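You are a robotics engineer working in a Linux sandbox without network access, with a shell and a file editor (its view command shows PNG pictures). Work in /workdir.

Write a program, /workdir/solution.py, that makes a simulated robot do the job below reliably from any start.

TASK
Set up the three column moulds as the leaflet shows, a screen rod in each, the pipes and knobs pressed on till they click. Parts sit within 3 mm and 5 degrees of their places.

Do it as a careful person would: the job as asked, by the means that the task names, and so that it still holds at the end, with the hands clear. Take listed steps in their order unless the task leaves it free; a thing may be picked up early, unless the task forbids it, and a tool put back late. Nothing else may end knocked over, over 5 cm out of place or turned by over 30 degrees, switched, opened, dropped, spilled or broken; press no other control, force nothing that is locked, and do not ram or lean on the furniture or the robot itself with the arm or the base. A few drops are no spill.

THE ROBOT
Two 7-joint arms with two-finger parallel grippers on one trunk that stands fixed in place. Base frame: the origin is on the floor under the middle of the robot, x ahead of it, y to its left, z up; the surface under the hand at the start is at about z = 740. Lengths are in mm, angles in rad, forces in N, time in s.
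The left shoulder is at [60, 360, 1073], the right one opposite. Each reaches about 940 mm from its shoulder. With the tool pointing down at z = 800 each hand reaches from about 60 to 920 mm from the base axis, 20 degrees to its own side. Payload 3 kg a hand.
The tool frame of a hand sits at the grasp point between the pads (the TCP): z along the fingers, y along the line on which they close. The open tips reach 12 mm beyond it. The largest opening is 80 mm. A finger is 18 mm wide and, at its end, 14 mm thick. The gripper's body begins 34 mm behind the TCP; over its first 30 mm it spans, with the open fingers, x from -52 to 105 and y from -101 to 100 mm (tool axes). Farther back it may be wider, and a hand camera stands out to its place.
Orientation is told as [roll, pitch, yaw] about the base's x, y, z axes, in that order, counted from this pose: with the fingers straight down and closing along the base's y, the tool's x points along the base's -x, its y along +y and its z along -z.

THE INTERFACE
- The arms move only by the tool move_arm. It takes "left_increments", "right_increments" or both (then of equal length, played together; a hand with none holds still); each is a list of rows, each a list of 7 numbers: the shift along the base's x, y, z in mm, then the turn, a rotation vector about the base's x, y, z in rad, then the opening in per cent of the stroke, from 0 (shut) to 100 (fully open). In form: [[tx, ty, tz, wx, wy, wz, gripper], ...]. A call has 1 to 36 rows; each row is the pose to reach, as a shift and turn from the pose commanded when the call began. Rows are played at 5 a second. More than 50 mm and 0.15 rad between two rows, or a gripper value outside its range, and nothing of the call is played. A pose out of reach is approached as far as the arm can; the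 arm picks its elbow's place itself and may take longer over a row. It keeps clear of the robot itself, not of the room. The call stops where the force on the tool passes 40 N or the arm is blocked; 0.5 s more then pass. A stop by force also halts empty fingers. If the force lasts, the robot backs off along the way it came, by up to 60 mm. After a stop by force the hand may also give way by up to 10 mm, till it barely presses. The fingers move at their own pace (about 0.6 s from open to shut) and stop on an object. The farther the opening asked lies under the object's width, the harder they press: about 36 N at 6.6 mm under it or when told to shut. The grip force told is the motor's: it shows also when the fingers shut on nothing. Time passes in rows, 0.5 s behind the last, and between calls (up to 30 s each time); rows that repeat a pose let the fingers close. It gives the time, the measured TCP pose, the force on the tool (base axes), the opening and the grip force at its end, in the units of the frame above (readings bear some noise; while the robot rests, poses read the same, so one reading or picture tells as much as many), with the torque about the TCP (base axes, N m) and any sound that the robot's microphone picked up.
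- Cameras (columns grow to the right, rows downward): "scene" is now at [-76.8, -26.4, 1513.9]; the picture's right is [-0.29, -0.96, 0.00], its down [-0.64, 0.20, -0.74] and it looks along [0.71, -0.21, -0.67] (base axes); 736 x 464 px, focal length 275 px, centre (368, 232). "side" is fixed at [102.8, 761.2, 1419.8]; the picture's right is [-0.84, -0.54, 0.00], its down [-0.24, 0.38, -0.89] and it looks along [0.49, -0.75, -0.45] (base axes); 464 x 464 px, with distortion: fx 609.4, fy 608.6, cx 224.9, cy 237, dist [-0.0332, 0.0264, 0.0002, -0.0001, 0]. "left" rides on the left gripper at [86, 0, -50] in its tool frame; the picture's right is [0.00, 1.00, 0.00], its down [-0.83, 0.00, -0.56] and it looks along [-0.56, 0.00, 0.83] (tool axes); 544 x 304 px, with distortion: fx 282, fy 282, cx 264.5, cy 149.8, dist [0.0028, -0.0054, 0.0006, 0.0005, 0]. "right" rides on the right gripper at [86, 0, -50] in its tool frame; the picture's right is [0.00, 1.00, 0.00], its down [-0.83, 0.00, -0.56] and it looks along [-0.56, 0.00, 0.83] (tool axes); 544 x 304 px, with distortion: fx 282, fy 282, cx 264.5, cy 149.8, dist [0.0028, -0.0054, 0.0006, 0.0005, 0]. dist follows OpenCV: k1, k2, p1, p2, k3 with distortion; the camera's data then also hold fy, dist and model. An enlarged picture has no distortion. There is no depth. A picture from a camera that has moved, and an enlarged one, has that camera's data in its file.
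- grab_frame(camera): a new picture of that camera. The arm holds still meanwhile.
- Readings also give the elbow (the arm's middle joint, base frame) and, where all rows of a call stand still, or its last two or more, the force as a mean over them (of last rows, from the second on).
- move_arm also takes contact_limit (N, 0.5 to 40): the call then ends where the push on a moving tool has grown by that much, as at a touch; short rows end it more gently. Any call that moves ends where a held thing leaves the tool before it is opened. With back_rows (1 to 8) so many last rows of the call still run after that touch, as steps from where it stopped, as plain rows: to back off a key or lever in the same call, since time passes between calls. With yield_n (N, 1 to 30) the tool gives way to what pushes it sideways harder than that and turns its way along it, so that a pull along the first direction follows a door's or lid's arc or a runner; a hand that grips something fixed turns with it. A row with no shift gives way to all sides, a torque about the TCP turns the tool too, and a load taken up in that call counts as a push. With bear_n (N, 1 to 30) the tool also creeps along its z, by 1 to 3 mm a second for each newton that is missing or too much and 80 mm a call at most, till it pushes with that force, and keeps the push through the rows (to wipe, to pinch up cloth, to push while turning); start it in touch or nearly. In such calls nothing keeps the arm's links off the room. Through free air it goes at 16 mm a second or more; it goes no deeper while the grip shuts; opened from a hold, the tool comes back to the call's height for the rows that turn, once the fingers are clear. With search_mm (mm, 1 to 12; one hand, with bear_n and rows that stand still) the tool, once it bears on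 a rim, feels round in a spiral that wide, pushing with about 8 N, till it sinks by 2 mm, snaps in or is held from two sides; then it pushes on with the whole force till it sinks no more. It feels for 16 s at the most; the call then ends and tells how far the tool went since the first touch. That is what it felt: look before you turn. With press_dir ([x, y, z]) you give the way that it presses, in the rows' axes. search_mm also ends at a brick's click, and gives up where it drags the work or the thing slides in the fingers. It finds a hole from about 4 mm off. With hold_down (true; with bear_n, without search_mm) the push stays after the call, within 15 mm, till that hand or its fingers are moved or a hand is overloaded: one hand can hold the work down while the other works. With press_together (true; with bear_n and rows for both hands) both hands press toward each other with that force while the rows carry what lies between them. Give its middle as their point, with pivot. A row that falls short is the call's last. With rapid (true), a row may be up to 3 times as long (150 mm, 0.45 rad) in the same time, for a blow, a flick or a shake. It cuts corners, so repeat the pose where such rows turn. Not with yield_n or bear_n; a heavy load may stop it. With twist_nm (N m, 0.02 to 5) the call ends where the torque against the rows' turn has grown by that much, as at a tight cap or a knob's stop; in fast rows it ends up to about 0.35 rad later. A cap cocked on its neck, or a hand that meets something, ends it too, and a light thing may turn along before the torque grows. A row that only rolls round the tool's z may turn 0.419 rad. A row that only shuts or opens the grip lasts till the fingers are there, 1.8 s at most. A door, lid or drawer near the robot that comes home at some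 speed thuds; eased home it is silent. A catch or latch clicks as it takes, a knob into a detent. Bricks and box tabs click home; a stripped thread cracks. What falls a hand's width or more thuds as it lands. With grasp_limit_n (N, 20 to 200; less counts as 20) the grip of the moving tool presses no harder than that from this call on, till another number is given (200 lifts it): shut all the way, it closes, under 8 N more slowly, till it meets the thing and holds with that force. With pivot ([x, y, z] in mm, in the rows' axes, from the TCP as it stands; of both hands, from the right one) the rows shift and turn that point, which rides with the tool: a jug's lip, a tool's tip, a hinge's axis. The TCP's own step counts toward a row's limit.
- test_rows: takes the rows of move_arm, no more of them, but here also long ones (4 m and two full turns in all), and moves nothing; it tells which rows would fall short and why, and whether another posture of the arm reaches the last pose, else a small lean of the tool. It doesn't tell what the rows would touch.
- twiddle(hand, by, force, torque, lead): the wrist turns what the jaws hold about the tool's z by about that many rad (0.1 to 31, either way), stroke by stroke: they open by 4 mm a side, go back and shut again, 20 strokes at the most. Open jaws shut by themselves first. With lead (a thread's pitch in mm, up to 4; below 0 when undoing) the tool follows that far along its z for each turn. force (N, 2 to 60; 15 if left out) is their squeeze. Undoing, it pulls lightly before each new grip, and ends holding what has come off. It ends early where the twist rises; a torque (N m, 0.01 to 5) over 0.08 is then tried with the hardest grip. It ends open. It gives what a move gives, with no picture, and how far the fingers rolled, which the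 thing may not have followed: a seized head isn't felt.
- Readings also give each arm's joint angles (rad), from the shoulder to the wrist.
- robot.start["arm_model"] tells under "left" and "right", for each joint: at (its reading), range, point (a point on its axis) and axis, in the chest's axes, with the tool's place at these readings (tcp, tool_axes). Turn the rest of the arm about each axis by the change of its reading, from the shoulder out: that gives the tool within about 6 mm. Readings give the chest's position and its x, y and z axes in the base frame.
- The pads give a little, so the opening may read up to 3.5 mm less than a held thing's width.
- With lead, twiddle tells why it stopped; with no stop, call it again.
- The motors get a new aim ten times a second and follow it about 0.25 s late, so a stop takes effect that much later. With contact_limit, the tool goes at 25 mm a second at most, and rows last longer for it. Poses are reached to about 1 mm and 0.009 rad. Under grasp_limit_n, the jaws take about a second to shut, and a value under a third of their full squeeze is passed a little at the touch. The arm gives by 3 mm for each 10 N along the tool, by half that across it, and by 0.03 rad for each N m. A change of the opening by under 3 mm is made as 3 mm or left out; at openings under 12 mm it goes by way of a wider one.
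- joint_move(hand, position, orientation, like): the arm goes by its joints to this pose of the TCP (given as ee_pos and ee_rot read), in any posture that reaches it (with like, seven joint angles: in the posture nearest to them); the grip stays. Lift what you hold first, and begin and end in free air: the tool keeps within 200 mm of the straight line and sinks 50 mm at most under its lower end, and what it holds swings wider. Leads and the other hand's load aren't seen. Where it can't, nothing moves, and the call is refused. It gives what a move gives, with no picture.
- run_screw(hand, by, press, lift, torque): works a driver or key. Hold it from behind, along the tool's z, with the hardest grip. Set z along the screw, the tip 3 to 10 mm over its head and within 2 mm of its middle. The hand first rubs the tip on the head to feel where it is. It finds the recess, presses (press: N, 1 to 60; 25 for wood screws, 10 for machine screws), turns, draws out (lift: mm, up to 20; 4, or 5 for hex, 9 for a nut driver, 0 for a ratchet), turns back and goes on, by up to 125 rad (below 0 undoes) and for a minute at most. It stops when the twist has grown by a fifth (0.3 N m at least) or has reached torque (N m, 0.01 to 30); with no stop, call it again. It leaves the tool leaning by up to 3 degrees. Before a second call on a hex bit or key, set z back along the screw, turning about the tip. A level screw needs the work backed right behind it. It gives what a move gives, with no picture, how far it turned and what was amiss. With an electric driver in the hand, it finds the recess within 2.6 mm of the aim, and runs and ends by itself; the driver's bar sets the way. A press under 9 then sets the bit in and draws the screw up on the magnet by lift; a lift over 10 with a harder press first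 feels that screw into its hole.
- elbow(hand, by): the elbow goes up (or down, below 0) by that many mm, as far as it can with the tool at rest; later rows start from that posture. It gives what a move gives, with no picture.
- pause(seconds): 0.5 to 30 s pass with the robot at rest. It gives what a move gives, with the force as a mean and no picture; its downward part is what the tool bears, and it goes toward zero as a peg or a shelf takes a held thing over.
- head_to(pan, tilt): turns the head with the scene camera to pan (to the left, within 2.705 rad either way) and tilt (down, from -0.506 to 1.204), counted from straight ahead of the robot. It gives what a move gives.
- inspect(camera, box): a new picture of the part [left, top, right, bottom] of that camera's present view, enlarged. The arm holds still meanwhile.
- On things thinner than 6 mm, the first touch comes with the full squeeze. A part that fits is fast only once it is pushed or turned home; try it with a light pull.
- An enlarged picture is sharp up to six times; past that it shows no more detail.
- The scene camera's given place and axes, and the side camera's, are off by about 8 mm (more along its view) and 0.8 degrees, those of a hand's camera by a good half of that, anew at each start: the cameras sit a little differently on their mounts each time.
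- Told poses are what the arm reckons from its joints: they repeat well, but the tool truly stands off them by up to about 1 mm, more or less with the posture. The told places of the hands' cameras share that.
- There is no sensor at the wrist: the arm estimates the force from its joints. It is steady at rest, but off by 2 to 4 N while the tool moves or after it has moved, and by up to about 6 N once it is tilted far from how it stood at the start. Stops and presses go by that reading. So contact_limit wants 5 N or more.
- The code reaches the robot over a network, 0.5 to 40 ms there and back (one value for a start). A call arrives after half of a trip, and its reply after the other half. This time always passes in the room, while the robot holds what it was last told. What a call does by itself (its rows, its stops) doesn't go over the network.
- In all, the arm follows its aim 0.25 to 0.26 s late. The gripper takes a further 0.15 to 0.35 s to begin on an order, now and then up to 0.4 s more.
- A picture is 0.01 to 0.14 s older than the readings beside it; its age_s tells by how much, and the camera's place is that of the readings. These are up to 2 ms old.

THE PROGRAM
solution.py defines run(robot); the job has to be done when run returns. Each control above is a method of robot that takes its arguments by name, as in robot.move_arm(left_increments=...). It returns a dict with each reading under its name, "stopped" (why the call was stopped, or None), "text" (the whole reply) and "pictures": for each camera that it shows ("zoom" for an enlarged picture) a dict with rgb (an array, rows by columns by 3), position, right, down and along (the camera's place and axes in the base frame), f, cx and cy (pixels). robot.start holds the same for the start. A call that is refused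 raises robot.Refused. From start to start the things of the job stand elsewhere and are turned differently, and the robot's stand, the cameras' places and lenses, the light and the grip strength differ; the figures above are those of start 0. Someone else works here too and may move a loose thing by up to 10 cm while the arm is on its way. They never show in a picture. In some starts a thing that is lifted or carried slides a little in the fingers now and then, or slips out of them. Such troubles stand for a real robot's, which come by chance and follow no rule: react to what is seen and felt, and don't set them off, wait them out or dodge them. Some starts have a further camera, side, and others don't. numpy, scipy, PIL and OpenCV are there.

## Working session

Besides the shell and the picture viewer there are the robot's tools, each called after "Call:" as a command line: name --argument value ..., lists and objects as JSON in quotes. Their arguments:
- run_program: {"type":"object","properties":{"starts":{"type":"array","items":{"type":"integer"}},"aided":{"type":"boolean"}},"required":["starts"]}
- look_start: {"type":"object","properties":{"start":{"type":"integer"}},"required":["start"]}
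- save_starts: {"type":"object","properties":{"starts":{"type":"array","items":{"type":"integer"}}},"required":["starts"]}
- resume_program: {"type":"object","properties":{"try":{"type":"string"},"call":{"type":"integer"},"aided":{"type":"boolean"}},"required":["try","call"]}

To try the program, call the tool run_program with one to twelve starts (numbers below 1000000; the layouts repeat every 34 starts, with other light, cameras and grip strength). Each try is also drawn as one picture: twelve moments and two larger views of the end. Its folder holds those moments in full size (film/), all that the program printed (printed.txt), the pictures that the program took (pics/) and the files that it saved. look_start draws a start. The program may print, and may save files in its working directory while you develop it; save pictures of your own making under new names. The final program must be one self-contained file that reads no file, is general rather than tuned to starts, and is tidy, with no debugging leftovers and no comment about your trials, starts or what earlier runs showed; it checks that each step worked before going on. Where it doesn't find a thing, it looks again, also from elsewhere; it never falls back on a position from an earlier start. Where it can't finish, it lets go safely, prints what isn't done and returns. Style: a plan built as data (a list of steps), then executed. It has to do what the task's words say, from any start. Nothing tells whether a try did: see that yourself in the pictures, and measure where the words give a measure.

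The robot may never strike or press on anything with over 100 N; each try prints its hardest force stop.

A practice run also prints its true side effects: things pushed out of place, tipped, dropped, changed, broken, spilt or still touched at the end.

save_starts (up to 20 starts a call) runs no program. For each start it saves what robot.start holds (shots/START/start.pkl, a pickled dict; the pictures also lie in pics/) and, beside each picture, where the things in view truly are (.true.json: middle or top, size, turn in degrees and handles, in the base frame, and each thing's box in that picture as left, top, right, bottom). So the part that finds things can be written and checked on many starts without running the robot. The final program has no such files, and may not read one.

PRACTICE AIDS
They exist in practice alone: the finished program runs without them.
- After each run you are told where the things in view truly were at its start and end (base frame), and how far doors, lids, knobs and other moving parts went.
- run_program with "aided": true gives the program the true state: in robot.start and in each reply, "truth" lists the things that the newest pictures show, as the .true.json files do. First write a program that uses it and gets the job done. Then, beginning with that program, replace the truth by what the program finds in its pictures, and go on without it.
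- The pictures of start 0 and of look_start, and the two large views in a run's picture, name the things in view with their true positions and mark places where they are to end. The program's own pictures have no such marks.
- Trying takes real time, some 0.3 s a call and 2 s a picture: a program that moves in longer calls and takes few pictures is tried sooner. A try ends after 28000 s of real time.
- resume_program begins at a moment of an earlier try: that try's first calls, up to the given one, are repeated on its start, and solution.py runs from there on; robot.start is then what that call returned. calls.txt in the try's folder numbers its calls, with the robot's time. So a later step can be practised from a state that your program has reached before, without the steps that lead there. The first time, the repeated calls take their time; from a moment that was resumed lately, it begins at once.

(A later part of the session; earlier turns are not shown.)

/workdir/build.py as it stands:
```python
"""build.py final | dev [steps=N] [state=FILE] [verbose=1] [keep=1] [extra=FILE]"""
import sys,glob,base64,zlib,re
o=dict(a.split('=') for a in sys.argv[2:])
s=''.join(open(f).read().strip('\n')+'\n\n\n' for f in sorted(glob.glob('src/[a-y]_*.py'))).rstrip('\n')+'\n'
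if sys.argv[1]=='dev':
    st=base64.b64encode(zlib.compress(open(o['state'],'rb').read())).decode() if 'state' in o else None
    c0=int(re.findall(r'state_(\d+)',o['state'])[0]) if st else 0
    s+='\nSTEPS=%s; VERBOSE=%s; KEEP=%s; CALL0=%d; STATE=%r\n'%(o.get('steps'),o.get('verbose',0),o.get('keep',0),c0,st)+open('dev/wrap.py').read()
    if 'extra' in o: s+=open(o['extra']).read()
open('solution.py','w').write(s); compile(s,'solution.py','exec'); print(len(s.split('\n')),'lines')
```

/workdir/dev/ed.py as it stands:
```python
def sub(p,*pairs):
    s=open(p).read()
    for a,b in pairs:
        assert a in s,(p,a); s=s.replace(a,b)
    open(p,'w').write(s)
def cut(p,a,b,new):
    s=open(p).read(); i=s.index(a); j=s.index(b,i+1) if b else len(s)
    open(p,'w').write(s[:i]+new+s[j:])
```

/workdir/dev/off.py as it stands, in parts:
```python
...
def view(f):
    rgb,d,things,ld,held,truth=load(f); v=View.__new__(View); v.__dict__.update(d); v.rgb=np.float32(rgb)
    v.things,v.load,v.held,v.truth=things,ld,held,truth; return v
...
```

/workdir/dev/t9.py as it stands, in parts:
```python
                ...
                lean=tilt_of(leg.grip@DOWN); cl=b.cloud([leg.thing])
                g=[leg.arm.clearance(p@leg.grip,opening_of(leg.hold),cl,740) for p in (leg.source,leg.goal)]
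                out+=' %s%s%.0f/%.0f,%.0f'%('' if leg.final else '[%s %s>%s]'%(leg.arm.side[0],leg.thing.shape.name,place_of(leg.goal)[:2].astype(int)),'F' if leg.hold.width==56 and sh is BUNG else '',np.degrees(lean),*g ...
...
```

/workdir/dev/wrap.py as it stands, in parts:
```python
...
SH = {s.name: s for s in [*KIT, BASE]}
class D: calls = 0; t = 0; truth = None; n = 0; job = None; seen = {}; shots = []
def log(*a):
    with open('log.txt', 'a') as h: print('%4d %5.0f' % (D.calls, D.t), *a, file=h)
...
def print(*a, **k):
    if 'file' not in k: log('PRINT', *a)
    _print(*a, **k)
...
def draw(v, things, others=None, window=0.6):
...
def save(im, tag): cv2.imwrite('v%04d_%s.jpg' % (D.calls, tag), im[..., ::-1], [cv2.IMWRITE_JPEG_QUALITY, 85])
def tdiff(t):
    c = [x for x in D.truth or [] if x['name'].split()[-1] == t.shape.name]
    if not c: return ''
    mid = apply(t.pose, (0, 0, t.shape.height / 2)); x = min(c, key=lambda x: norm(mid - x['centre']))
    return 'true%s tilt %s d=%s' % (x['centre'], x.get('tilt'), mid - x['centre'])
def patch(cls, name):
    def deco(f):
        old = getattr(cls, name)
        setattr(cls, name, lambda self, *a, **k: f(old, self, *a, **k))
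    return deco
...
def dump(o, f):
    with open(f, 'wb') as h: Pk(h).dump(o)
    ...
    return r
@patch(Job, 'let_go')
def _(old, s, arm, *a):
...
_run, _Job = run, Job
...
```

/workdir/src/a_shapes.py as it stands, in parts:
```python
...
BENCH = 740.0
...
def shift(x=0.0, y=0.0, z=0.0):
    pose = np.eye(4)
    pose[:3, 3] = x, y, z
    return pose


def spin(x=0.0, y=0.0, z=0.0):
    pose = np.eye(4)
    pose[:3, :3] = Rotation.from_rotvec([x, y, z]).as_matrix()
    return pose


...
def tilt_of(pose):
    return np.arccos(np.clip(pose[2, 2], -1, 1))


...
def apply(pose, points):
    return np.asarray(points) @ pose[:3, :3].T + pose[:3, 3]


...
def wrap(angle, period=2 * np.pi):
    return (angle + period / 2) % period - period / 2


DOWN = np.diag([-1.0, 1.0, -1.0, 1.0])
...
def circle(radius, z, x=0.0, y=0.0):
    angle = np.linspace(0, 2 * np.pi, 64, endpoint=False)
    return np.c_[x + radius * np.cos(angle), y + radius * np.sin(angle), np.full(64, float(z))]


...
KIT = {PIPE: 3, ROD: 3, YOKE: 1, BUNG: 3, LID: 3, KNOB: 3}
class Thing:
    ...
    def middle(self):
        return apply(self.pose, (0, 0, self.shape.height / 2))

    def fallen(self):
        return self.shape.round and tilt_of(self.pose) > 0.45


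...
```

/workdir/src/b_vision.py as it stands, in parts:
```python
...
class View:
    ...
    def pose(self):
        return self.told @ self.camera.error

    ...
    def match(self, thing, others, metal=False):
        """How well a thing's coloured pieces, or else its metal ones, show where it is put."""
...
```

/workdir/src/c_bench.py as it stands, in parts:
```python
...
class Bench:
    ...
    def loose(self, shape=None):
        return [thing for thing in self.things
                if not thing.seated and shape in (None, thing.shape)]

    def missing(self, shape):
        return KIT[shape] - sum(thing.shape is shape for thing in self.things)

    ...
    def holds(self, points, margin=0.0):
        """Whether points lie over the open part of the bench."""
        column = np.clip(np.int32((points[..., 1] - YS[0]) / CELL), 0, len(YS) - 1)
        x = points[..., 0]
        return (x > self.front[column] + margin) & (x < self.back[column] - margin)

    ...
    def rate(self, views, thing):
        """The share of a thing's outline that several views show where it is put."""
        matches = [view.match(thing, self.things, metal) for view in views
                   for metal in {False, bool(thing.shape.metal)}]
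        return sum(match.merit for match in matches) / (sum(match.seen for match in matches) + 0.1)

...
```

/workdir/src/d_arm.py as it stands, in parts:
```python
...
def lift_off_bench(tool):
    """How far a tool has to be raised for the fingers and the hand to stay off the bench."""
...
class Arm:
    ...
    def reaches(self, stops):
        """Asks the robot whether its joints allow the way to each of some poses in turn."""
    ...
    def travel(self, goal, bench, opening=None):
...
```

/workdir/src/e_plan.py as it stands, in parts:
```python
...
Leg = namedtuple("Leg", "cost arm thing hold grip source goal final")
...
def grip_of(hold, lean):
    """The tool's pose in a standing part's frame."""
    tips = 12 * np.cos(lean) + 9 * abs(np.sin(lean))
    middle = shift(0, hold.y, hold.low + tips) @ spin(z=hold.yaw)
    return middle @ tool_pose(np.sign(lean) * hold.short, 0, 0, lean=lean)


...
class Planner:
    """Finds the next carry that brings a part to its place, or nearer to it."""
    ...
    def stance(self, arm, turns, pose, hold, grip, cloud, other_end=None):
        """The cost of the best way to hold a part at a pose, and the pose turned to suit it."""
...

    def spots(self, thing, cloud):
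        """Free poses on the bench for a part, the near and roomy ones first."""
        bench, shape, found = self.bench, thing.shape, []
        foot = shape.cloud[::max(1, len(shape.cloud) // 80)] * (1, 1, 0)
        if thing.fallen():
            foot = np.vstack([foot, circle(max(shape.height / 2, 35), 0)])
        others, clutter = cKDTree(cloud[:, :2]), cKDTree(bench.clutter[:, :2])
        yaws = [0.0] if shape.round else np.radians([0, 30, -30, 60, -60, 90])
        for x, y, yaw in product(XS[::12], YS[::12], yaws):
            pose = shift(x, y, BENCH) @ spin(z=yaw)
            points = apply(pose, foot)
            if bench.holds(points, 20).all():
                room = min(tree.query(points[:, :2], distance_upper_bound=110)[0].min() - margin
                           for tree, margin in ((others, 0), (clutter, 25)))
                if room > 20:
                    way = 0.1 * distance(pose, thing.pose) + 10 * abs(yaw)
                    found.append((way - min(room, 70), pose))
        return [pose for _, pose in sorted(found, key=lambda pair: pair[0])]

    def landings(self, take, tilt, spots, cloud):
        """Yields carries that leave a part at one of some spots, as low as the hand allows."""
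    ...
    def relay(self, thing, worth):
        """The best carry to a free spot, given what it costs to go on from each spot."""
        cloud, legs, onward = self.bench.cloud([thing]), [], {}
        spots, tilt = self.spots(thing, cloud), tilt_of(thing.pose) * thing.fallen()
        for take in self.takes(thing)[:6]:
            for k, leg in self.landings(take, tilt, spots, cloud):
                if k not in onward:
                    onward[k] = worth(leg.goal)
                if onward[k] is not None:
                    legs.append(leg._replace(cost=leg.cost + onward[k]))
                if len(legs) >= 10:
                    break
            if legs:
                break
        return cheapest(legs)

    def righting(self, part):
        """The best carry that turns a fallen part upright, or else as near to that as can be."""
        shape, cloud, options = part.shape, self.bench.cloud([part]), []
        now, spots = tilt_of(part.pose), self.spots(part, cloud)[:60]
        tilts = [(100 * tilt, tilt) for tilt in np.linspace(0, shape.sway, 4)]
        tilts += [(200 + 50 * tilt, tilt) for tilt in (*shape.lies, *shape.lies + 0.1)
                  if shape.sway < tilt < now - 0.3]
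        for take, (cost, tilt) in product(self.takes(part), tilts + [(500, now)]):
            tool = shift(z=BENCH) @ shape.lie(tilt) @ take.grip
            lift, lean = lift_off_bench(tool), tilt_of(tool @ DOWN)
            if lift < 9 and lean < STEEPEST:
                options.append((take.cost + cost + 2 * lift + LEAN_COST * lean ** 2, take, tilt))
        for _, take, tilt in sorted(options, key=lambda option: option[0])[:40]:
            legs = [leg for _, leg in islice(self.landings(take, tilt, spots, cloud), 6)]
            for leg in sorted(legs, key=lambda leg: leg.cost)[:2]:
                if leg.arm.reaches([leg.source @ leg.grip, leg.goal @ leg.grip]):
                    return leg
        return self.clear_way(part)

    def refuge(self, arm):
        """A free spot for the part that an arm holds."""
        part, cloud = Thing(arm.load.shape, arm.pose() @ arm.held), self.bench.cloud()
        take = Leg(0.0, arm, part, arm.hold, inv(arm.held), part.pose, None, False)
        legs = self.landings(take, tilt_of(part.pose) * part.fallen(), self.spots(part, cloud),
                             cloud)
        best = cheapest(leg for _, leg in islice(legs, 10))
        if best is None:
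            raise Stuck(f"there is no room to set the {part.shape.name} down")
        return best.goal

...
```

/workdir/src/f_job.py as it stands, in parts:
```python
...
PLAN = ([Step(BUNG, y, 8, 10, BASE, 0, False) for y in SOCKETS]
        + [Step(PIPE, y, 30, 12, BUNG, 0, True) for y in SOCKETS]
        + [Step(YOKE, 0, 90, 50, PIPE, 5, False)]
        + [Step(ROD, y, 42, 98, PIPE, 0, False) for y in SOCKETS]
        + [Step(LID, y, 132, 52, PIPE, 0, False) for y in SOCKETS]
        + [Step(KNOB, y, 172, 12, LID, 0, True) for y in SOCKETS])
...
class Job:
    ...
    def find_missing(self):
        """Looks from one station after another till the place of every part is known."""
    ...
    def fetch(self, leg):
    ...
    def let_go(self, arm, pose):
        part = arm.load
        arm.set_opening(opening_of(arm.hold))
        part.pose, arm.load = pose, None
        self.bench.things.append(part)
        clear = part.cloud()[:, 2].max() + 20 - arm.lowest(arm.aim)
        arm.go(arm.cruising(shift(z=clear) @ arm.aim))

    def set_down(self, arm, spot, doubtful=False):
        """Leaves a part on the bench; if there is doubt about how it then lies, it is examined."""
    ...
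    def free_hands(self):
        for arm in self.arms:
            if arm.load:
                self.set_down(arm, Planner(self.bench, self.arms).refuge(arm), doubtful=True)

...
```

View /workdir/start0/pics/000_scene.png

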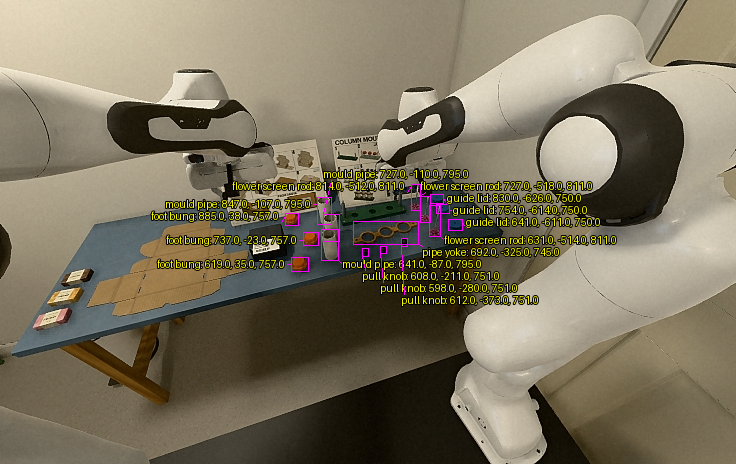

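```bash
cd /workdir && sed -i 's/arm.clearance(p@leg.grip,opening_of(leg.hold),cl,740)/arm.clearance(p@leg.grip,opening_of(leg.hold),cl)/' dev/t9.py && (timeout 500 python dev/t9.py 0 1 2 3 4 5 6 7 8 9 > /tmp/a.txt 2>&1 & timeout 500 python dev/t9.py 10 11 12 13 14 15 16 17 18 19 > /tmp/b.txt 2>&1; wait; cat /tmp/a.txt /tmp/b.txt); cat dev/x_rows.py; awk 'length>100{print FILENAME": "FNR}' src/*.py
```

```text
0 20s  |bung 10/21,7 27/10,14 [l bung>[696 -40]]38/11,13 34/13,14 |pipe 0/29,28 0/30,28 10/27,28 |yoke 0/4,4 |rod 0/30,8 0/30,8 0/30,8 |lid 18/30,9 18/30,9 18/30,9 |knob 0/27,18 0/29,18 0/30,18
1 15s  |bung 18/21,11 10/21,14 [r pipe>[ 672 -544]]18/30,28 [l bung>[624 -40]]38/9,13s 18/30,11 |pipe 0/30,28 0/28,28 0/29,28 |yoke [r yoke>[ 672 -184]]0/30,30 0/25,4 |rod 0/30,8 0/30,8 0/23,8 |lid 18/30,9 18/30,9 18/30,9 |knob 0/28,18 0/30,18 0/30,18
2 12s  |bung 18/26,8 18/9,14 [r pipe>[648 -64]]0/30,30 27/8,13 |pipe 0/30,27 0/30,24 10/16,28 |yoke [r yoke>[ 624 -112]]10/20,30 0/30,4 |rod 0/30,8 0/30,8 0/23,8 |lid 18/27,9 18/30,9 18/30,9 |knob 0/29,18 0/30,18 0/30,18
3 11s  |bung 10/11,7 0/8,14 [l bung>[ 624 -280]]34/14,30 18/30,11 |pipe 0/30,28 0/29,28 10/21,28 |yoke [r yoke>[ 696 -112]]10/21,30 0/30,4 |rod 0/30,8 0/30,8 0/30,8 |lid 18/29,9 18/30,9 18/30,9 |knob 0/30,18 0/30,18 0/30,18
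4 12s  |bung 10/10,5 0/9,14 [l bung>[624   8]]34/7,10s 10/16,7 |pipe 0/30,28 0/29,28 10/29,28 |yoke [r yoke>[ 672 -184]]0/30,30 0/25,4 |rod 0/30,8 0/30,8 0/30,8 |lid 18/30,9 18/30,9 27/29,11 |knob 0/30,18 0/30,18 0/30,18
5 12s  |bung 18/12,11 0/10,14 [r pipe>[672 -16]]0/28,30 27/8,14 |pipe 0/30,28 0/30,28 10/30,26 |yoke [r yoke>[ 672 -112]]0/30,26 0/30,4 |rod 0/30,8 0/28,8 10/28,8 |lid 18/30,9 18/30,9 18/30,9 |knob 0/30,18 0/29,18 0/30,18
6 27s  |bung 27/15,14 [l bung>[624   8]]10/20,10 10/11,14 [r pipe>[624   8]]0/30,30 [r pipe>[ 720 -616]]18/28,30 34/3,13 |pipe 0/30,28 0/30,28 0/30,28 |yoke [r yoke>[ 672 -160]]0/30,30 0/28,4 |rod 0/30,8 0/30,8 0/26,8 |lid 18/30,9 18/30,9 18/29,9 |knob 0/30,18 0/30,18 0/30,18
7 26s  |bung 18/30,11 10/3,14 [r bung>[624 -64]]38/3,30 18/26,11 |pipe 0/30,28 0/30,28 0/30,28 |yoke [r yoke>[ 672 -136]]10/17,30 0/30,4 |rod 0/30,8 0/30,8 0/30,8 |lid 18/30,9 18/30,9 27/30,11 |knob 0/30,18 0/27,18 0/30,18
8 15s  |bung 34/13,14 0/6,14 [r bung>[624 -40]]18/7,22s 27/28,14 |pipe 0/30,28 0/30,28 10/23,30 |yoke [r yoke>[ 672 -232]]0/30,30 0/24,4 |rod 0/30,8 0/30,8 0/30,8 |lid 18/30,9 18/30,9 18/28,9 |knob 0/30,18 0/29,18 0/30,18
9 21s  |bung 34/7,11 0/3,14 [l bung>[ 624 -160]]18/12,11 18/25,11 |pipe 0/30,28 0/29,28 0/30,28 |yoke [r yoke>[ 672 -328]]0/26,26 0/26,4 |rod 0/30,8 0/30,8 0/30,8 |lid 18/30,9 18/30,9 18/30,9 |knob 0/30,18 0/28,18 0/30,18
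10 15s  |bung 10/20,7 10/7,14 [r pipe>[ 744 -616]]27/30,30 [l bung>[624 -16]]34/8,12 18/15,11 |pipe 0/30,28 0/30,28 0/30,28 |yoke [r yoke>[ 672 -160]]0/25,30 0/29,4 |rod 0/30,8 0/29,8 0/30,8 |lid 18/30,9 18/30,9 18/30,9 |knob 0/30,18 0/28,18 0/30,18
11 12s  |bung 10/22,7 0/26,14 [l bung>[816 -40]]34/24,13s 18/17,11 |pipe 0/30,28 0/30,28 18/24,30 |yoke [r yoke>[ 696 -160]]0/18,30 0/27,4 |rod 0/30,8 0/30,8 0/24,8 |lid 18/30,9 18/30,9 18/30,9 |knob 0/30,18 0/29,18 0/30,18
12 13s  |bung 10/30,7 10/7,14 [r pipe>[624   8]]10/30,27 34/5,11 |pipe 0/30,28 0/27,28 0/30,28 |yoke [r yoke>[ 672 -304]]0/28,30 0/24,4 |rod 0/30,8 0/25,8 0/29,8 |lid 18/30,9 18/30,9 18/30,9 |knob 0/29,18 0/27,18 0/30,18
13 12s  |bung 10/29,7 10/20,14 34/5,14 |pipe 0/30,28 0/30,28 0/27,28 |yoke [r yoke>[ 672 -232]]0/30,30 0/12,4 |rod 0/30,8 0/30,8 0/27,8 |lid 18/30,9 18/30,9 18/30,9 |knob 0/30,18 0/29,18 0/30,18
14 11s  |bung 18/21,11 0/20,14 [l bung>[624 -16]]34/19,21 18/30,11 |pipe 0/30,28 0/30,28 10/26,28 |yoke [r yoke>[ 672 -280]]0/30,30 0/22,4 |rod 0/30,8 0/30,8 0/23,8 |lid 18/30,9 18/30,9 18/30,9 |knob 0/30,18 0/30,18 0/30,18
15 12s  |bung 18/30,11 0/21,14 [l bung>[624 -40]]18/16,21 18/28,11 |pipe 0/30,28 0/30,28 18/30,23 |yoke [r yoke>[ 672 -112]]18/22,30 0/30,4 |rod 0/30,8 0/30,8 0/28,8 |lid 18/30,9 18/30,9 18/30,9 |knob 0/30,18 0/27,18 0/30,18
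16 13s  |bung 10/9,7 0/9,14 [r pipe>[ 648 -232]]0/30,30 [l bung>[840 -16]]38/18,9 27/20,14 |pipe 0/30,28 0/30,28 0/30,28 |yoke [r yoke>[ 672 -136]]10/17,30 0/30,4 |rod 0/30,8 0/30,8 10/30,8 |lid 18/30,9 18/30,9 18/30,9 |knob 0/30,18 0/30,18 0/30,18
17 14s  |bung 10/30,7 0/8,14 [l bung>[624 -16]]10/5,24 10/28,7 |pipe 0/30,28 0/28,28 0/26,28 |yoke [r yoke>[ 672 -280]]0/30,30 0/22,4 |rod 0/30,8 0/30,8 10/28,8 |lid 18/29,9 18/30,9 27/30,11 |knob 0/29,18 0/30,18 0/30,18
18 8s  |bung 18/25,11 0/15,14 10/22,7 |pipe 0/30,28 0/30,28 18/17,30 |yoke [r yoke>[ 672 -112]]10/20,30 0/30,4 |rod 0/30,8 0/30,8 18/30,8 |lid 18/30,9 18/30,9 18/30,9 |knob 0/30,18 0/27,18 0/30,18
19 15s  |bung 18/29,11 0/10,14 [r pipe>[624 -64]]0/30,28 [l bung>[816 -16]]27/16,12s 18/24,11 |pipe 0/28,28 0/28,28 0/30,28 |yoke [r yoke>[ 672 -136]]0/30,30 0/28,4 |rod 0/30,8 0/28,8 0/28,8 |lid 18/30,9 18/30,9 18/30,9 |knob 0/27,18 0/28,18 0/30,18
def run(robot):
    arm = Arm(robot, 'right')
    def rows(poses): return [np.r_[place_of(p) - place_of(arm.aim), turn_of(p @ inv(arm.aim)), 100].tolist() for p in poses]
    def test(goal):
        poses = arm.sweep(arm.aim, shift(z=150) @ goal, pace=100)[1::3] + [shift(z=150) @ goal, goal]
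        t = time.time(); r = robot.test_rows(right_increments=rows(poses)); r['dt'] = time.time() - t
        return r
    r = test(tool_pose(650, -300, 830)); _print({k: v for k, v in r.items() if k != 'pictures'})
    r = test(tool_pose(1100, -300, 830)); _print({k: v for k, v in r.items() if k != 'pictures'})
    for x, y in ((620, -250), (800, -550)):
      for flip in (0, np.pi):
        for lean in (0.6, 0.9, 1.2):
            out = ''
            for az in np.radians(np.arange(0, 360, 30)):
                g = shift(x, y, 830) @ spin(z=az) @ spin(y=-lean) @ spin(z=flip) @ DOWN
                r = test(g); ok = arm.slack(g) > 0 and arm.yaw(g)[1] < YAW_PLAY
                out += ' %s%s' % ('m' if ok else '-', 'x' if 'short' in r['text'] and 'no row' not in r['text'].lower() else 'o')
                with open('texts.txt', 'a') as h: _print(x, y, flip, lean, round(np.degrees(az)), ok, '%.2f' % r['dt'], repr(r['text']), file=h)
            _print(x, y, '%.1f' % flip, lean, out)
```

```bash
cd /workdir && python - <<'E'
import sys; sys.path.insert(0,'dev')
from ed import *
sub('dev/wrap.py',("@patch(Job, 'let_go')","""@patch(Bench, 'suspects')
def _(old, s, view, shape):
    t0 = time.process_time(); r = old(s, view, shape)
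    log('   suspects', shape.name, ['%s %.0f (%.2f %.2f)' % (t.middle(), np.degrees(tilt_of(t.pose)), *view.match(t, s.things)) for t in r], 'cpu %.0f' % (time.process_time() - t0))
    save(draw(view, r + s.things, window=1.2), 'susp'); return r
@patch(Bench, 'identify')
def _(old, s, views, suspect):
    t0 = time.process_time(); n = len(s.things); old(s, views, suspect); ok = len(s.things) > n
    t = s.things[-1] if ok else suspect
    log('   identify', t.shape.name, ok, t.middle(), 'tilt %.0f head %.0f' % (np.degrees(tilt_of(t.pose)), np.degrees(np.arctan2(t.pose[1, 2], t.pose[0, 2]))), 'rate %.2f' % s.rate(views, t), len(views), tdiff(t), 'cpu %.0f' % (time.process_time() - t0))
    save(np.hstack([draw(v, [t], s.things)[::2, ::2] for v in views]), 'ident')
@patch(Planner, 'righting')
def _(old, s, part):
    t0 = time.process_time(); leg = old(s, part)
    log('   righting', part.shape.name, '%.0f' % np.degrees(tilt_of(part.pose)), leg and ('%s to tilt %.0f lift %.1f lean %.0f > %.0f' % (leg.thing.shape.name, np.degrees(tilt_of(leg.goal)), apply(leg.goal, leg.thing.shape.corners)[:, 2].min() - BENCH, np.degrees(tilt_of(leg.source @ leg.grip @ DOWN)), np.degrees(tilt_of(leg.goal @ leg.grip @ DOWN)))), 'cpu %.0f' % (time.process_time() - t0))
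    return leg
@patch(Job, 'let_go')"""))
E
cat > dev/x_fall.py <<'E'

def topple(job, shape, tilt, height, lean):
    bench = job.bench; P = Planner(bench, job.arms); arm = job.right; hold = shape.holds[0]
    if not hasattr(D, 'used'): D.used = []
    grip = grip_of(hold, lean); best = None
    for part in bench.loose(shape):
        if part.fallen(): continue
        cloud = bench.cloud([part]); take = P.stance(arm, shape.turns, part.pose, hold, grip, cloud)
        if take and (best is None or take[0] < best.cost): best = Leg(take[0], arm, part, hold, grip, take[1], None, False)
    part = best.thing; cloud = bench.cloud([part])
    fake = Thing(shape, part.pose @ spin(y=1.5)); lie = shift(z=height) @ shape.lie(np.radians(tilt))
    lie = shift(z=lift_off_bench(shift(z=BENCH) @ lie @ grip)) @ lie
    for spot in P.spots(fake, cloud):
        put = P.stance(arm, shape.turns, spot, hold, lie @ grip, cloud)
        if put and arm.reaches([best.source @ grip, put[1] @ lie @ grip]): break
    else: log('no spot'); return
    leg = best._replace(goal=put[1] @ lie); job.fetch(leg)
    arm.travel(leg.goal @ inv(arm.held), bench); job.let_go(arm, leg.goal); bench.things.remove(part); job.focus = leg.goal
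    arm.robot.pause(seconds=3)
def scenario(s, step):
    if step is not PLAN[0]: return
    for name, tilt, height, lean in SCEN:
        log('== TOPPLE', name, tilt, height, lean)
        try: topple(s, SH[name], tilt, height, lean)
        except Trouble as t: log('topple trouble', t)
        for _ in range(5):
            try:
                keep = [(a.reply, a.wide) for a in s.arms]
                for a in s.arms:
                    a.reply = {k: v for k, v in a.reply.items() if k not in ('pictures', 'truth')}; a.wide = dict(a.wide, rgb=np.zeros(a.wide['rgb'].shape, np.uint8))
                dump(s, 'state_%04d.pkl' % D.calls)
                s.free_hands(); s.find_missing()
                parts = [p for p in s.bench.loose(SH[name]) if p.fallen()]
                if not parts: break
                leg = Planner(s.bench, s.arms).righting(parts[0])
                if not leg: break
                s.fetch(leg); s.set_down(leg.arm, leg.goal, doubtful=leg.thing.fallen())
            except Trouble as t: print('trouble', t)
        print('RESULT', name, tilt, 'missing', s.bench.missing(SH[name]), 'fallen', sum(p.fallen() for p in s.bench.loose(SH[name])))
        for shape in KIT:
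            if s.bench.missing(shape): KIT[shape] -= s.bench.missing(shape)
_Job.perform = scenario
E
cat > /tmp/x.py <<'E'
SCEN = [('pipe', 35, 5, -0.17), ('rod', 35, 5, -0.17), ('knob', 85, 5, -0.6), ('lid', 95, 5, -0.6), ('bung', 92, 5, -0.6)]
E
cat dev/x_fall.py >> /tmp/x.py; python build.py dev keep=1 extra=/tmp/x.py
```

```text
1842 lines
```

Call:
run_program --starts '[0,13]' --aided true

```text
start 0: the program ran to its end; ended at 101 s after 67 calls; force stops 0; side effects: none; picture: runs/014_start0/film.png
truly, at the start (base frame, mm): foot bung middle [619.0, 35.0, 757.0], turned -112.0 degrees; flower screen rod middle [631.0, -514.0, 811.0], turned -110.0 degrees; guide lid middle [641.0, -611.0, 750.0], turned -61.0 degrees; foot bung middle [737.0, -23.0, 757.0], turned -91.0 degrees; flower screen rod middle [727.0, -518.0, 811.0], turned -84.0 degrees; guide lid middle [754.0, -614.0, 750.0], turned -88.0 degrees; foot bung middle [885.0, 38.0, 757.0], turned -83.0 degrees; flower screen rod middle [814.0, -512.0, 811.0], turned -106.0 degrees; guide lid middle [830.0, -626.0, 750.0], turned -91.0 degrees; pipe yoke middle [692.0, -325.0, 745.0], turned -85.0 degrees; mould pipe middle [641.0, -87.0, 795.0], turned 27.0 degrees; pull knob middle [608.0, -211.0, 751.0], turned 18.0 degrees; mould pipe middle [727.0, -110.0, 795.0], turned 2.0 degrees; pull knob middle [598.0, -280.0, 751.0], turned -6.0 degrees; mould pipe middle [847.0, -107.0, 795.0], turned 19.0 degrees; pull knob middle [612.0, -373.0, 751.0], turned -5.0 degrees
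truly, at the end (base frame, mm): foot bung middle [619.0, 35.0, 757.0], turned -112.0 degrees; flower screen rod middle [631.0, -514.0, 811.0], turned -110.0 degrees; guide lid middle [641.0, -611.0, 750.0], turned -61.0 degrees; foot bung middle [737.0, -23.0, 757.0], turned -91.0 degrees; flower screen rod middle [727.0, -518.0, 811.0], turned -84.0 degrees; guide lid middle [754.0, -614.0, 750.0], turned -88.0 degrees; foot bung middle [885.0, 38.0, 757.0], turned -83.0 degrees; flower screen rod middle [814.0, -512.0, 811.0], turned -106.0 degrees; guide lid middle [830.0, -626.0, 750.0], turned -91.0 degrees; pipe yoke middle [692.0, -325.0, 745.0], turned -85.0 degrees; mould pipe middle [619.0, -114.0, 795.0], turned -5.0 degrees; pull knob middle [608.0, -211.0, 751.0], turned 18.0 degrees; mould pipe middle [727.0, -110.0, 795.0], turned 2.0 degrees; pull knob middle [598.0, -280.0, 751.0], turned -6.0 degrees; mould pipe middle [847.0, -107.0, 795.0], turned 19.0 degrees; pull knob middle [612.0, -373.0, 751.0], turned -5.0 degrees
RESULT pipe 35 missing 0 fallen 0
RESULT rod 35 missing 0 fallen 0
Traceback (most recent call last):
  File "solution.py", line 1796, in run
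    try: _run(spy)
         ~~~~^^^^^
  File "solution.py", line 1613, in run
    job.perform(step)
    ~~~~~~~~~~~^^^^^^
  File "solution.py", line 1823, in scenario
    try: topple(s, SH[name], tilt, height, lean)
         ~~~~~~^^^^^^^^^^^^^^^^^^^^^^^^^^^^^^^^^
  File "solution.py", line 1809, in topple
    part = best.thing; cloud = bench.cloud([part])
           ^^^^^^^^^^
AttributeError: 'NoneType' object has no attribute 'thing'

END placed 0 real 178 s cpu 16

start 13: the program ran to its end; ended at 30 s after 23 calls; force stops 0; side effects: none; picture: runs/014_start13/film.png
truly, at the start (base frame, mm): foot bung middle [607.0, 0.0, 757.0], turned -82.0 degrees; flower screen rod middle [611.0, -457.0, 811.0], turned -59.0 degrees; guide lid middle [641.0, -665.0, 750.0], turned -90.0 degrees; foot bung middle [689.0, 22.0, 757.0], turned -81.0 degrees; flower screen rod middle [717.0, -493.0, 811.0], turned -91.0 degrees; guide lid middle [755.0, -588.0, 750.0], turned -82.0 degrees; foot bung middle [831.0, -8.0, 757.0], turned -123.0 degrees; flower screen rod middle [808.0, -490.0, 811.0], turned -105.0 degrees; guide lid middle [832.0, -656.0, 750.0], turned -88.0 degrees; pipe yoke middle [712.0, -313.0, 745.0], turned -89.0 degrees; mould pipe middle [624.0, -147.0, 795.0], turned 9.0 degrees; pull knob middle [685.0, -134.0, 751.0], turned 23.0 degrees; mould pipe middle [749.0, -115.0, 795.0], turned 1.0 degrees; pull knob middle [610.0, -295.0, 751.0], turned -9.0 degrees; mould pipe middle [828.0, -124.0, 795.0], turned 0.0 degrees; pull knob middle [604.0, -342.0, 751.0], turned 31.0 degrees
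truly, at the end (base frame, mm): foot bung middle [607.0, 0.0, 757.0], turned -82.0 degrees; flower screen rod middle [611.0, -457.0, 811.0], turned -59.0 degrees; guide lid middle [641.0, -665.0, 750.0], turned -90.0 degrees; foot bung middle [689.0, 22.0, 757.0], turned -81.0 degrees; flower screen rod middle [717.0, -493.0, 811.0], turned -91.0 degrees; guide lid middle [755.0, -588.0, 750.0], turned -82.0 degrees; foot bung middle [831.0, -8.0, 757.0], turned -123.0 degrees; flower screen rod middle [808.0, -490.0, 811.0], turned -105.0 degrees; guide lid middle [832.0, -656.0, 750.0], turned -88.0 degrees; pipe yoke middle [712.0, -313.0, 745.0], turned -89.0 degrees; mould pipe middle [624.0, -147.0, 795.0], turned 9.0 degrees; pull knob middle [685.0, -134.0, 751.0], turned 23.0 degrees; mould pipe middle [749.0, -115.0, 795.0], turned 1.0 degrees; pull knob middle [610.0, -295.0, 751.0], turned -9.0 degrees; mould pipe middle [828.0, -124.0, 795.0], turned 0.0 degrees; pull knob middle [604.0, -342.0, 751.0], turned 31.0 degrees
RESULT pipe 35 missing 0 fallen 0
RESULT rod 35 missing 0 fallen 0
Traceback (most recent call last):
  File "solution.py", line 1796, in run
    try: _run(spy)
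         ~~~~^^^^^
  File "solution.py", line 1613, in run
    job.perform(step)
    ~~~~~~~~~~~^^^^^^
  File "solution.py", line 1823, in scenario
    try: topple(s, SH[name], tilt, height, lean)
         ~~~~~~^^^^^^^^^^^^^^^^^^^^^^^^^^^^^^^^^
  File "solution.py", line 1809, in topple
    part = best.thing; cloud = bench.cloud([part])
           ^^^^^^^^^^
AttributeError: 'NoneType' object has no attribute 'thing'

END placed 0 real 56 s cpu 10
```

```bash
cd /workdir && cat runs/014_start0/log.txt runs/014_start13/log.txt
```

```text
  23    28 survey cpu 9 base [ 824.15 -309.99  740.  ] [ 0.  0. -0.] cam [ 2.07  4.88 -4.01] [-0.  2. -5.] missing []
  23    28 p[640.1 -86.6] p[ 726.8 -109.6] p[ 846.8 -106.8] r[ 814.5 -512.2] r[ 726.7 -517.8] r[ 630.8 -514.6] y[ 691.2 -325.2] b[736.3 -22.9] b[884.1  37.8] b[618.2  34.9] l[ 639.9 -611.8] l[ 752.8 -613.8] l[ 829.3 -626.2] k[ 610.9 -372.5] k[ 607.3 -210.8] k[ 597.3 -279.3]
  23    28 == TOPPLE pipe 35 5 -0.17
  24    28 fetch right pipe [640.1  -86.65] lean 0.17 hold 50 0.0 [ 624.   -119.55] cost 0
  26    38    sight [0.07 0.16] 0.95 0.95 true[641.0, -87.0, 795.0] tilt 0 d=[-0.82  0.51  0.  ]
  28    39    sight [-0.08 -0.05] 0.94 0.94 true[641.0, -87.0, 795.0] tilt 0 d=[-0.91  0.46  0.  ]
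  30    43    lower True F [1.1 0.2 1.2] tcp [639.6  -87.37 837.6 ] w 68.1
  31    44    held [-0.64  0.67  0.16] [ 8. -1.  5.] w 49.2 grip 36.1
  32    50    let go F [-0.4  0.5 -1. ] tcp [625.   -64.37 839.1 ] w 49.2
  35    57    missing ['pipe']
  37    61    suspects pipe ['[614.76 -65.09 765.  ] 90 (1.00 1.00)'] cpu 1
  43    68    identify pipe True [614.68 -64.96 765.  ] tilt 90 head -94 rate 0.80 3 true[615.0, -65.0, 765.0] tilt 90 d=[-0.32  0.04  0.  ] cpu 1
  43    68    still missing [] after 1 views
  43    68       tilted mould pipe [615.0, -65.0, 765.0] 90
  48    68    righting pipe 90 pipe to tilt 8 lift 0.0 lean 21 > 61 cpu 0
  48    68 fetch right pipe [ 610.79 -119.83] lean 1.20 hold 50 0.0 [ 617.37 -115.83] cost 72
  50    71    sight [0.24 0.03] 1.00 1.00 true[615.0, -65.0, 765.0] tilt 90 d=[-0.14  0.07  0.  ]
  52    73    sight [0.1  0.34] 0.96 1.00 true[615.0, -65.0, 765.0] tilt 90 d=[0.   0.41 0.  ]
  54    77    lower True F [0.9 1.5 0.3] tcp [617.2  -28.07 764.9 ] w 68.1
  55    79    held [-0.34 -0.   -0.02] [2. 2. 1.] w 49.2 grip 35.5
  57    87    inhand [-0.18 -0.36  0.16] [-2.  1.  2.] 0.29 0.98 true[625.0, -112.0, 853.0] tilt 8 d=[-1.12 -0.69  0.23]
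  59    90    lower True F [-2.2 -1.3 -1.4] tcp [ 628.2  -108.97  835.5 ] w 49.2
  59    90    let go F [-2.2 -1.3 -1.4] tcp [ 628.2  -108.97  835.5 ] w 49.2
  67   101    identify pipe True [ 618.51 -114.48  795.29] tilt 0 head 114 rate 0.92 3 true[619.0, -114.0, 795.0] tilt 0 d=[-0.49 -0.48  0.29] cpu 2
  67   101 PRINT RESULT pipe 35 missing 0 fallen 0
  67   101 == TOPPLE rod 35 5 -0.17
  67   101 no spot
  67   101 PRINT RESULT rod 35 missing 0 fallen 0
  67   101 == TOPPLE knob 85 5 -0.6
  67   101 PRINT Traceback (most recent call last):
  File "solution.py", line 1796, in run
    try: _run(spy)
         ~~~~^^^^^
  File "solution.py", line 1613, in run
    job.perform(step)
    ~~~~~~~~~~~^^^^^^
  File "solution.py", line 1823, in scenario
    try: topple(s, SH[name], tilt, height, lean)
         ~~~~~~^^^^^^^^^^^^^^^^^^^^^^^^^^^^^^^^^
  File "solution.py", line 1809, in topple
    part = best.thing; cloud = bench.cloud([part])
           ^^^^^^^^^^
AttributeError: 'NoneType' object has no attribute 'thing'

  67   101 PRINT END placed 0 real 178 s cpu 16
  23    30 survey cpu 9 base [ 824.95 -311.17  740.  ] [ 0.  0. -2.] cam [0.73 0.56 9.19] [0. 3. 4.] missing []
  23    30 p[ 624. -148.] p[ 749.6 -116.2] p[ 829.  -125.1] r[ 808.6 -490.3] r[ 717.  -494.1] r[ 610.2 -457.6] y[ 712.3 -314.4] b[608.   -0.5] b[689.7  22. ] b[832.4  -9.5] l[ 754.7 -589.2] l[ 831.2 -656.8] l[ 640.2 -665.5] k[ 603.3 -342.7] k[ 684.3 -134.3] k[ 609.5 -295.4]
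  23    30 == TOPPLE pipe 35 5 -0.17
  23    30 no spot
  23    30 PRINT RESULT pipe 35 missing 0 fallen 0
  23    30 == TOPPLE rod 35 5 -0.17
  23    30 no spot
  23    30 PRINT RESULT rod 35 missing 0 fallen 0
  23    30 == TOPPLE knob 85 5 -0.6
  23    30 PRINT Traceback (most recent call last):
  File "solution.py", line 1796, in run
    try: _run(spy)
         ~~~~^^^^^
  File "solution.py", line 1613, in run
    job.perform(step)
    ~~~~~~~~~~~^^^^^^
  File "solution.py", line 1823, in scenario
    try: topple(s, SH[name], tilt, height, lean)
         ~~~~~~^^^^^^^^^^^^^^^^^^^^^^^^^^^^^^^^^
  File "solution.py", line 1809, in topple
    part = best.thing; cloud = bench.cloud([part])
           ^^^^^^^^^^
AttributeError: 'NoneType' object has no attribute 'thing'

  23    30 PRINT END placed 0 real 56 s cpu 10
```

```bash
cd /workdir && python - <<'E'
import sys; sys.path.insert(0,'dev')
from ed import *
sub('src/e_plan.py',
('''    def spots(self, thing, cloud):
        """Free poses on the bench for a part, the near and roomy ones first."""
        bench, shape, found = self.bench, thing.shape, []
        foot = shape.cloud[::max(1, len(shape.cloud) // 80)] * (1, 1, 0)
        if thing.fallen():
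            foot = np.vstack([foot, circle(max(shape.height / 2, 35), 0)])
''','''    def spots(self, thing, tilt, cloud):
        """Free poses on the bench for a part at a tilt, the near and roomy ones first."""
        bench, shape, found = self.bench, thing.shape, []
        foot = apply(shape.lie(tilt), shape.cloud[::max(1, len(shape.cloud) // 80)]) * (1, 1, 0)
        if shape.round:
            foot = np.vstack([foot, circle(norm(foot, axis=1).max(), 0)])
'''),
('''        spots, tilt = self.spots(thing, cloud), tilt_of(thing.pose) * thing.fallen()
''','''        tilt = tilt_of(thing.pose) * thing.fallen()
        spots = self.spots(thing, tilt, cloud)
'''),
('''        now, spots = tilt_of(part.pose), self.spots(part, cloud)[:60]
''','''        now, spots = tilt_of(part.pose), {}
'''),
('''            legs = [leg for _, leg in islice(self.landings(take, tilt, spots, cloud), 6)]
''','''            if tilt not in spots:
                spots[tilt] = self.spots(part, tilt, cloud)[:60]
            legs = [leg for _, leg in islice(self.landings(take, tilt, spots[tilt], cloud), 6)]
'''),
('''        legs = self.landings(take, tilt_of(part.pose) * part.fallen(), self.spots(part, cloud),
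                             cloud)
''','''        tilt = tilt_of(part.pose) * part.fallen()
        legs = self.landings(take, tilt, self.spots(part, tilt, cloud), cloud)
'''))
E
cat > dev/x_fall.py <<'E'

def topple(job, shape, tilt, height, lean):
    bench = job.bench; P = Planner(bench, job.arms); arm = job.right; hold = shape.holds[0]
    best = None
    for lean in (lean, lean / 2, 0):
      grip = grip_of(hold, lean)
      for part in bench.loose(shape):
        if part.fallen(): continue
        cloud = bench.cloud([part]); take = P.stance(arm, shape.turns, part.pose, hold, grip, cloud)
        if take and (best is None or take[0] < best.cost): best = Leg(take[0], arm, part, hold, grip, take[1], None, False)
      if best: break
    else: log('no take'); return
    part = best.thing; cloud = bench.cloud([part]); tilt = min(np.radians(tilt), 1.25 + abs(lean))
    lie = shift(z=height) @ shape.lie(tilt)
    lie = shift(z=lift_off_bench(shift(z=BENCH) @ lie @ grip)) @ lie
    for spot in P.spots(part, 1.5, cloud)[:60] + P.spots(part, 0, cloud):
        if spot[0, 3] < 650: continue
        put = P.stance(arm, shape.turns, spot, hold, lie @ grip, cloud)
        if put and arm.reaches([best.source @ grip, put[1] @ lie @ grip]): break
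    else: log('no spot'); return
    leg = best._replace(goal=put[1] @ lie); job.fetch(leg)
    arm.travel(leg.goal @ inv(arm.held), bench); job.let_go(arm, leg.goal); bench.things.remove(part); job.focus = leg.goal
    arm.robot.pause(seconds=3)
_perform = _Job.perform
def scenario(s, step):
    if not hasattr(D, 'scen'):
        D.scen = SCEN[int(s.bench.base.pose[1, 3] * 1000) % len(SCEN)]
    if PLAN.index(step) in D.scen and step not in s.placed and not (STATE and D.calls == CALL0):
        log('== TOPPLE', step.shape.name, D.scen[PLAN.index(step)])
        try: topple(s, step.shape, *D.scen[PLAN.index(step)])
        except Trouble as t: log('topple trouble', t)
    _perform(s, step)
_Job.perform = scenario
E
cat > /tmp/x.py <<'E'
SCEN = [{2: (92, 5, -0.6), 5: (35, 5, -0.17), 7: (35, 5, -0.17), 10: (95, 5, -0.6), 11: (105, 60, -0.6), 13: (70, 20, 0), 14: (50, 120, 0)}]
E
cat dev/x_fall.py >> /tmp/x.py; python build.py dev keep=1 extra=/tmp/x.py
```

```text
1836 lines
```

Call:
run_program --starts '[13,3]' --aided true

```text
start 13: the program ran to its end; ended at 1156 s after 804 calls; force stops 3, the hardest at 40 N; side effects: none; picture: runs/015_start13/film.png
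truly, at the start (base frame, mm): foot bung middle [607.0, 0.0, 757.0], turned -82.0 degrees; flower screen rod middle [611.0, -457.0, 811.0], turned -59.0 degrees; guide lid middle [641.0, -665.0, 750.0], turned -90.0 degrees; foot bung middle [689.0, 22.0, 757.0], turned -81.0 degrees; flower screen rod middle [717.0, -493.0, 811.0], turned -91.0 degrees; guide lid middle [755.0, -588.0, 750.0], turned -82.0 degrees; foot bung middle [831.0, -8.0, 757.0], turned -123.0 degrees; flower screen rod middle [808.0, -490.0, 811.0], turned -105.0 degrees; guide lid middle [832.0, -656.0, 750.0], turned -88.0 degrees; pipe yoke middle [712.0, -313.0, 745.0], turned -89.0 degrees; mould pipe middle [624.0, -147.0, 795.0], turned 9.0 degrees; pull knob middle [685.0, -134.0, 751.0], turned 23.0 degrees; mould pipe middle [749.0, -115.0, 795.0], turned 1.0 degrees; pull knob middle [610.0, -295.0, 751.0], turned -9.0 degrees; mould pipe middle [828.0, -124.0, 795.0], turned 0.0 degrees; pull knob middle [604.0, -342.0, 751.0], turned 31.0 degrees
truly, at the end (base frame, mm): foot bung middle [825.0, -230.0, 765.0], turned -93.0 degrees; flower screen rod middle [776.0, -67.0, 752.0], turned 141.0 degrees; guide lid middle [641.0, -665.0, 750.0], turned -90.0 degrees; foot bung middle [825.0, -310.0, 765.0], turned -111.0 degrees; flower screen rod middle [717.0, -493.0, 811.0], turned -91.0 degrees; guide lid middle [755.0, -588.0, 750.0], turned -82.0 degrees; foot bung middle [825.0, -390.0, 765.0], turned -129.0 degrees; flower screen rod middle [808.0, -490.0, 811.0], turned -105.0 degrees; guide lid middle [832.0, -656.0, 750.0], turned -88.0 degrees; pipe yoke middle [825.0, -309.0, 835.0], turned -90.0 degrees; mould pipe middle [825.0, -230.0, 825.0], turned 43.0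 degrees; pull knob middle [685.0, -134.0, 751.0], turned 23.0 degrees; mould pipe middle [825.0, -310.0, 825.0], turned 72.0 degrees; pull knob middle [610.0, -295.0, 751.0], turned -9.0 degrees; mould pipe middle [825.0, -390.0, 825.0], turned -102.0 degrees; pull knob middle [604.0, -342.0, 751.0], turned 31.0 degrees
Trying again, as a part is not where it was.
Trying again, as the yoke would not go in.
Trying again, as the yoke would not go in.
Trying again, as the yoke would not go in.
Giving up, as the rod could not be put in its place.
Not done: the rod at +80 mm along the base.
Not done: the rod at +0 mm along the base.
Not done: the rod at -80 mm along the base.
Not done: the lid at +80 mm along the base.
Not done: the lid at +0 mm along the base.
Not done: the lid at -80 mm along the base.
Not done: the knob at +80 mm along the base.
Not done: the knob at +0 mm along the base.
Not done: the knob at -80 mm along the base.
END placed 7 real 2029 s cpu 116

start 3: the program ran to its end; ended at 1168 s after 793 calls; force stops 0; side effects: none; picture: runs/015_start3/film.png
truly, at the start (base frame, mm): foot bung middle [621.0, 18.0, 757.0], turned -122.0 degrees; flower screen rod middle [639.0, -537.0, 811.0], turned -75.0 degrees; guide lid middle [637.0, -656.0, 750.0], turned -93.0 degrees; foot bung middle [731.0, -13.0, 757.0], turned -92.0 degrees; flower screen rod middle [635.0, -460.0, 811.0], turned -82.0 degrees; guide lid middle [726.0, -616.0, 750.0], turned -77.0 degrees; foot bung middle [859.0, -7.0, 757.0], turned -108.0 degrees; flower screen rod middle [807.0, -536.0, 811.0], turned -116.0 degrees; guide lid middle [825.0, -623.0, 750.0], turned -81.0 degrees; pipe yoke middle [736.0, -308.0, 745.0], turned -89.0 degrees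; mould pipe middle [627.0, -83.0, 795.0], turned -9.0 degrees; pull knob middle [670.0, -193.0, 751.0], turned -5.0 degrees; mould pipe middle [737.0, -108.0, 795.0], turned 27.0 degrees; pull knob middle [591.0, -214.0, 751.0], turned -3.0 degrees; mould pipe middle [840.0, -121.0, 795.0], turned 5.0 degrees; pull knob middle [639.0, -369.0, 751.0], turned -23.0 degrees
truly, at the end (base frame, mm): foot bung middle [825.0, -231.0, 765.0], turned -140.0 degrees; flower screen rod middle [824.0, -309.0, 853.0], turned -60.0 degrees; guide lid middle [824.0, -389.0, 882.0], turned -104.0 degrees; foot bung middle [825.0, -309.0, 765.0], turned -115.0 degrees; flower screen rod middle [825.0, -231.0, 853.0], turned -84.0 degrees; guide lid middle [825.0, -231.0, 882.0], turned 83.0 degrees; foot bung middle [824.0, -389.0, 765.0], turned -13.0 degrees; flower screen rod middle [824.0, -389.0, 853.0], turned -79.0 degrees; guide lid middle [825.0, -309.0, 882.0], turned 141.0 degrees; pipe yoke middle [825.0, -311.0, 835.0], turned -90.0 degrees; mould pipe middle [825.0, -231.0, 825.0], turned 26.0 degrees; pull knob middle [825.0, -231.0, 923.0], turned -12.0 degrees; mould pipe middle [825.0, -309.0, 825.0], turned 85.0 degrees; pull knob middle [163.0, 6.0, 58.0], turned 10.0 degrees; mould pipe middle [824.0, -389.0, 825.0], turned -95.0 degrees; pull knob middle [824.0, -309.0, 923.0], turned 116.0 degrees
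Giving up, as no knob was found within reach.
Not done: the knob at -80 mm along the base.
END placed 15 real 2106 s cpu 78
```

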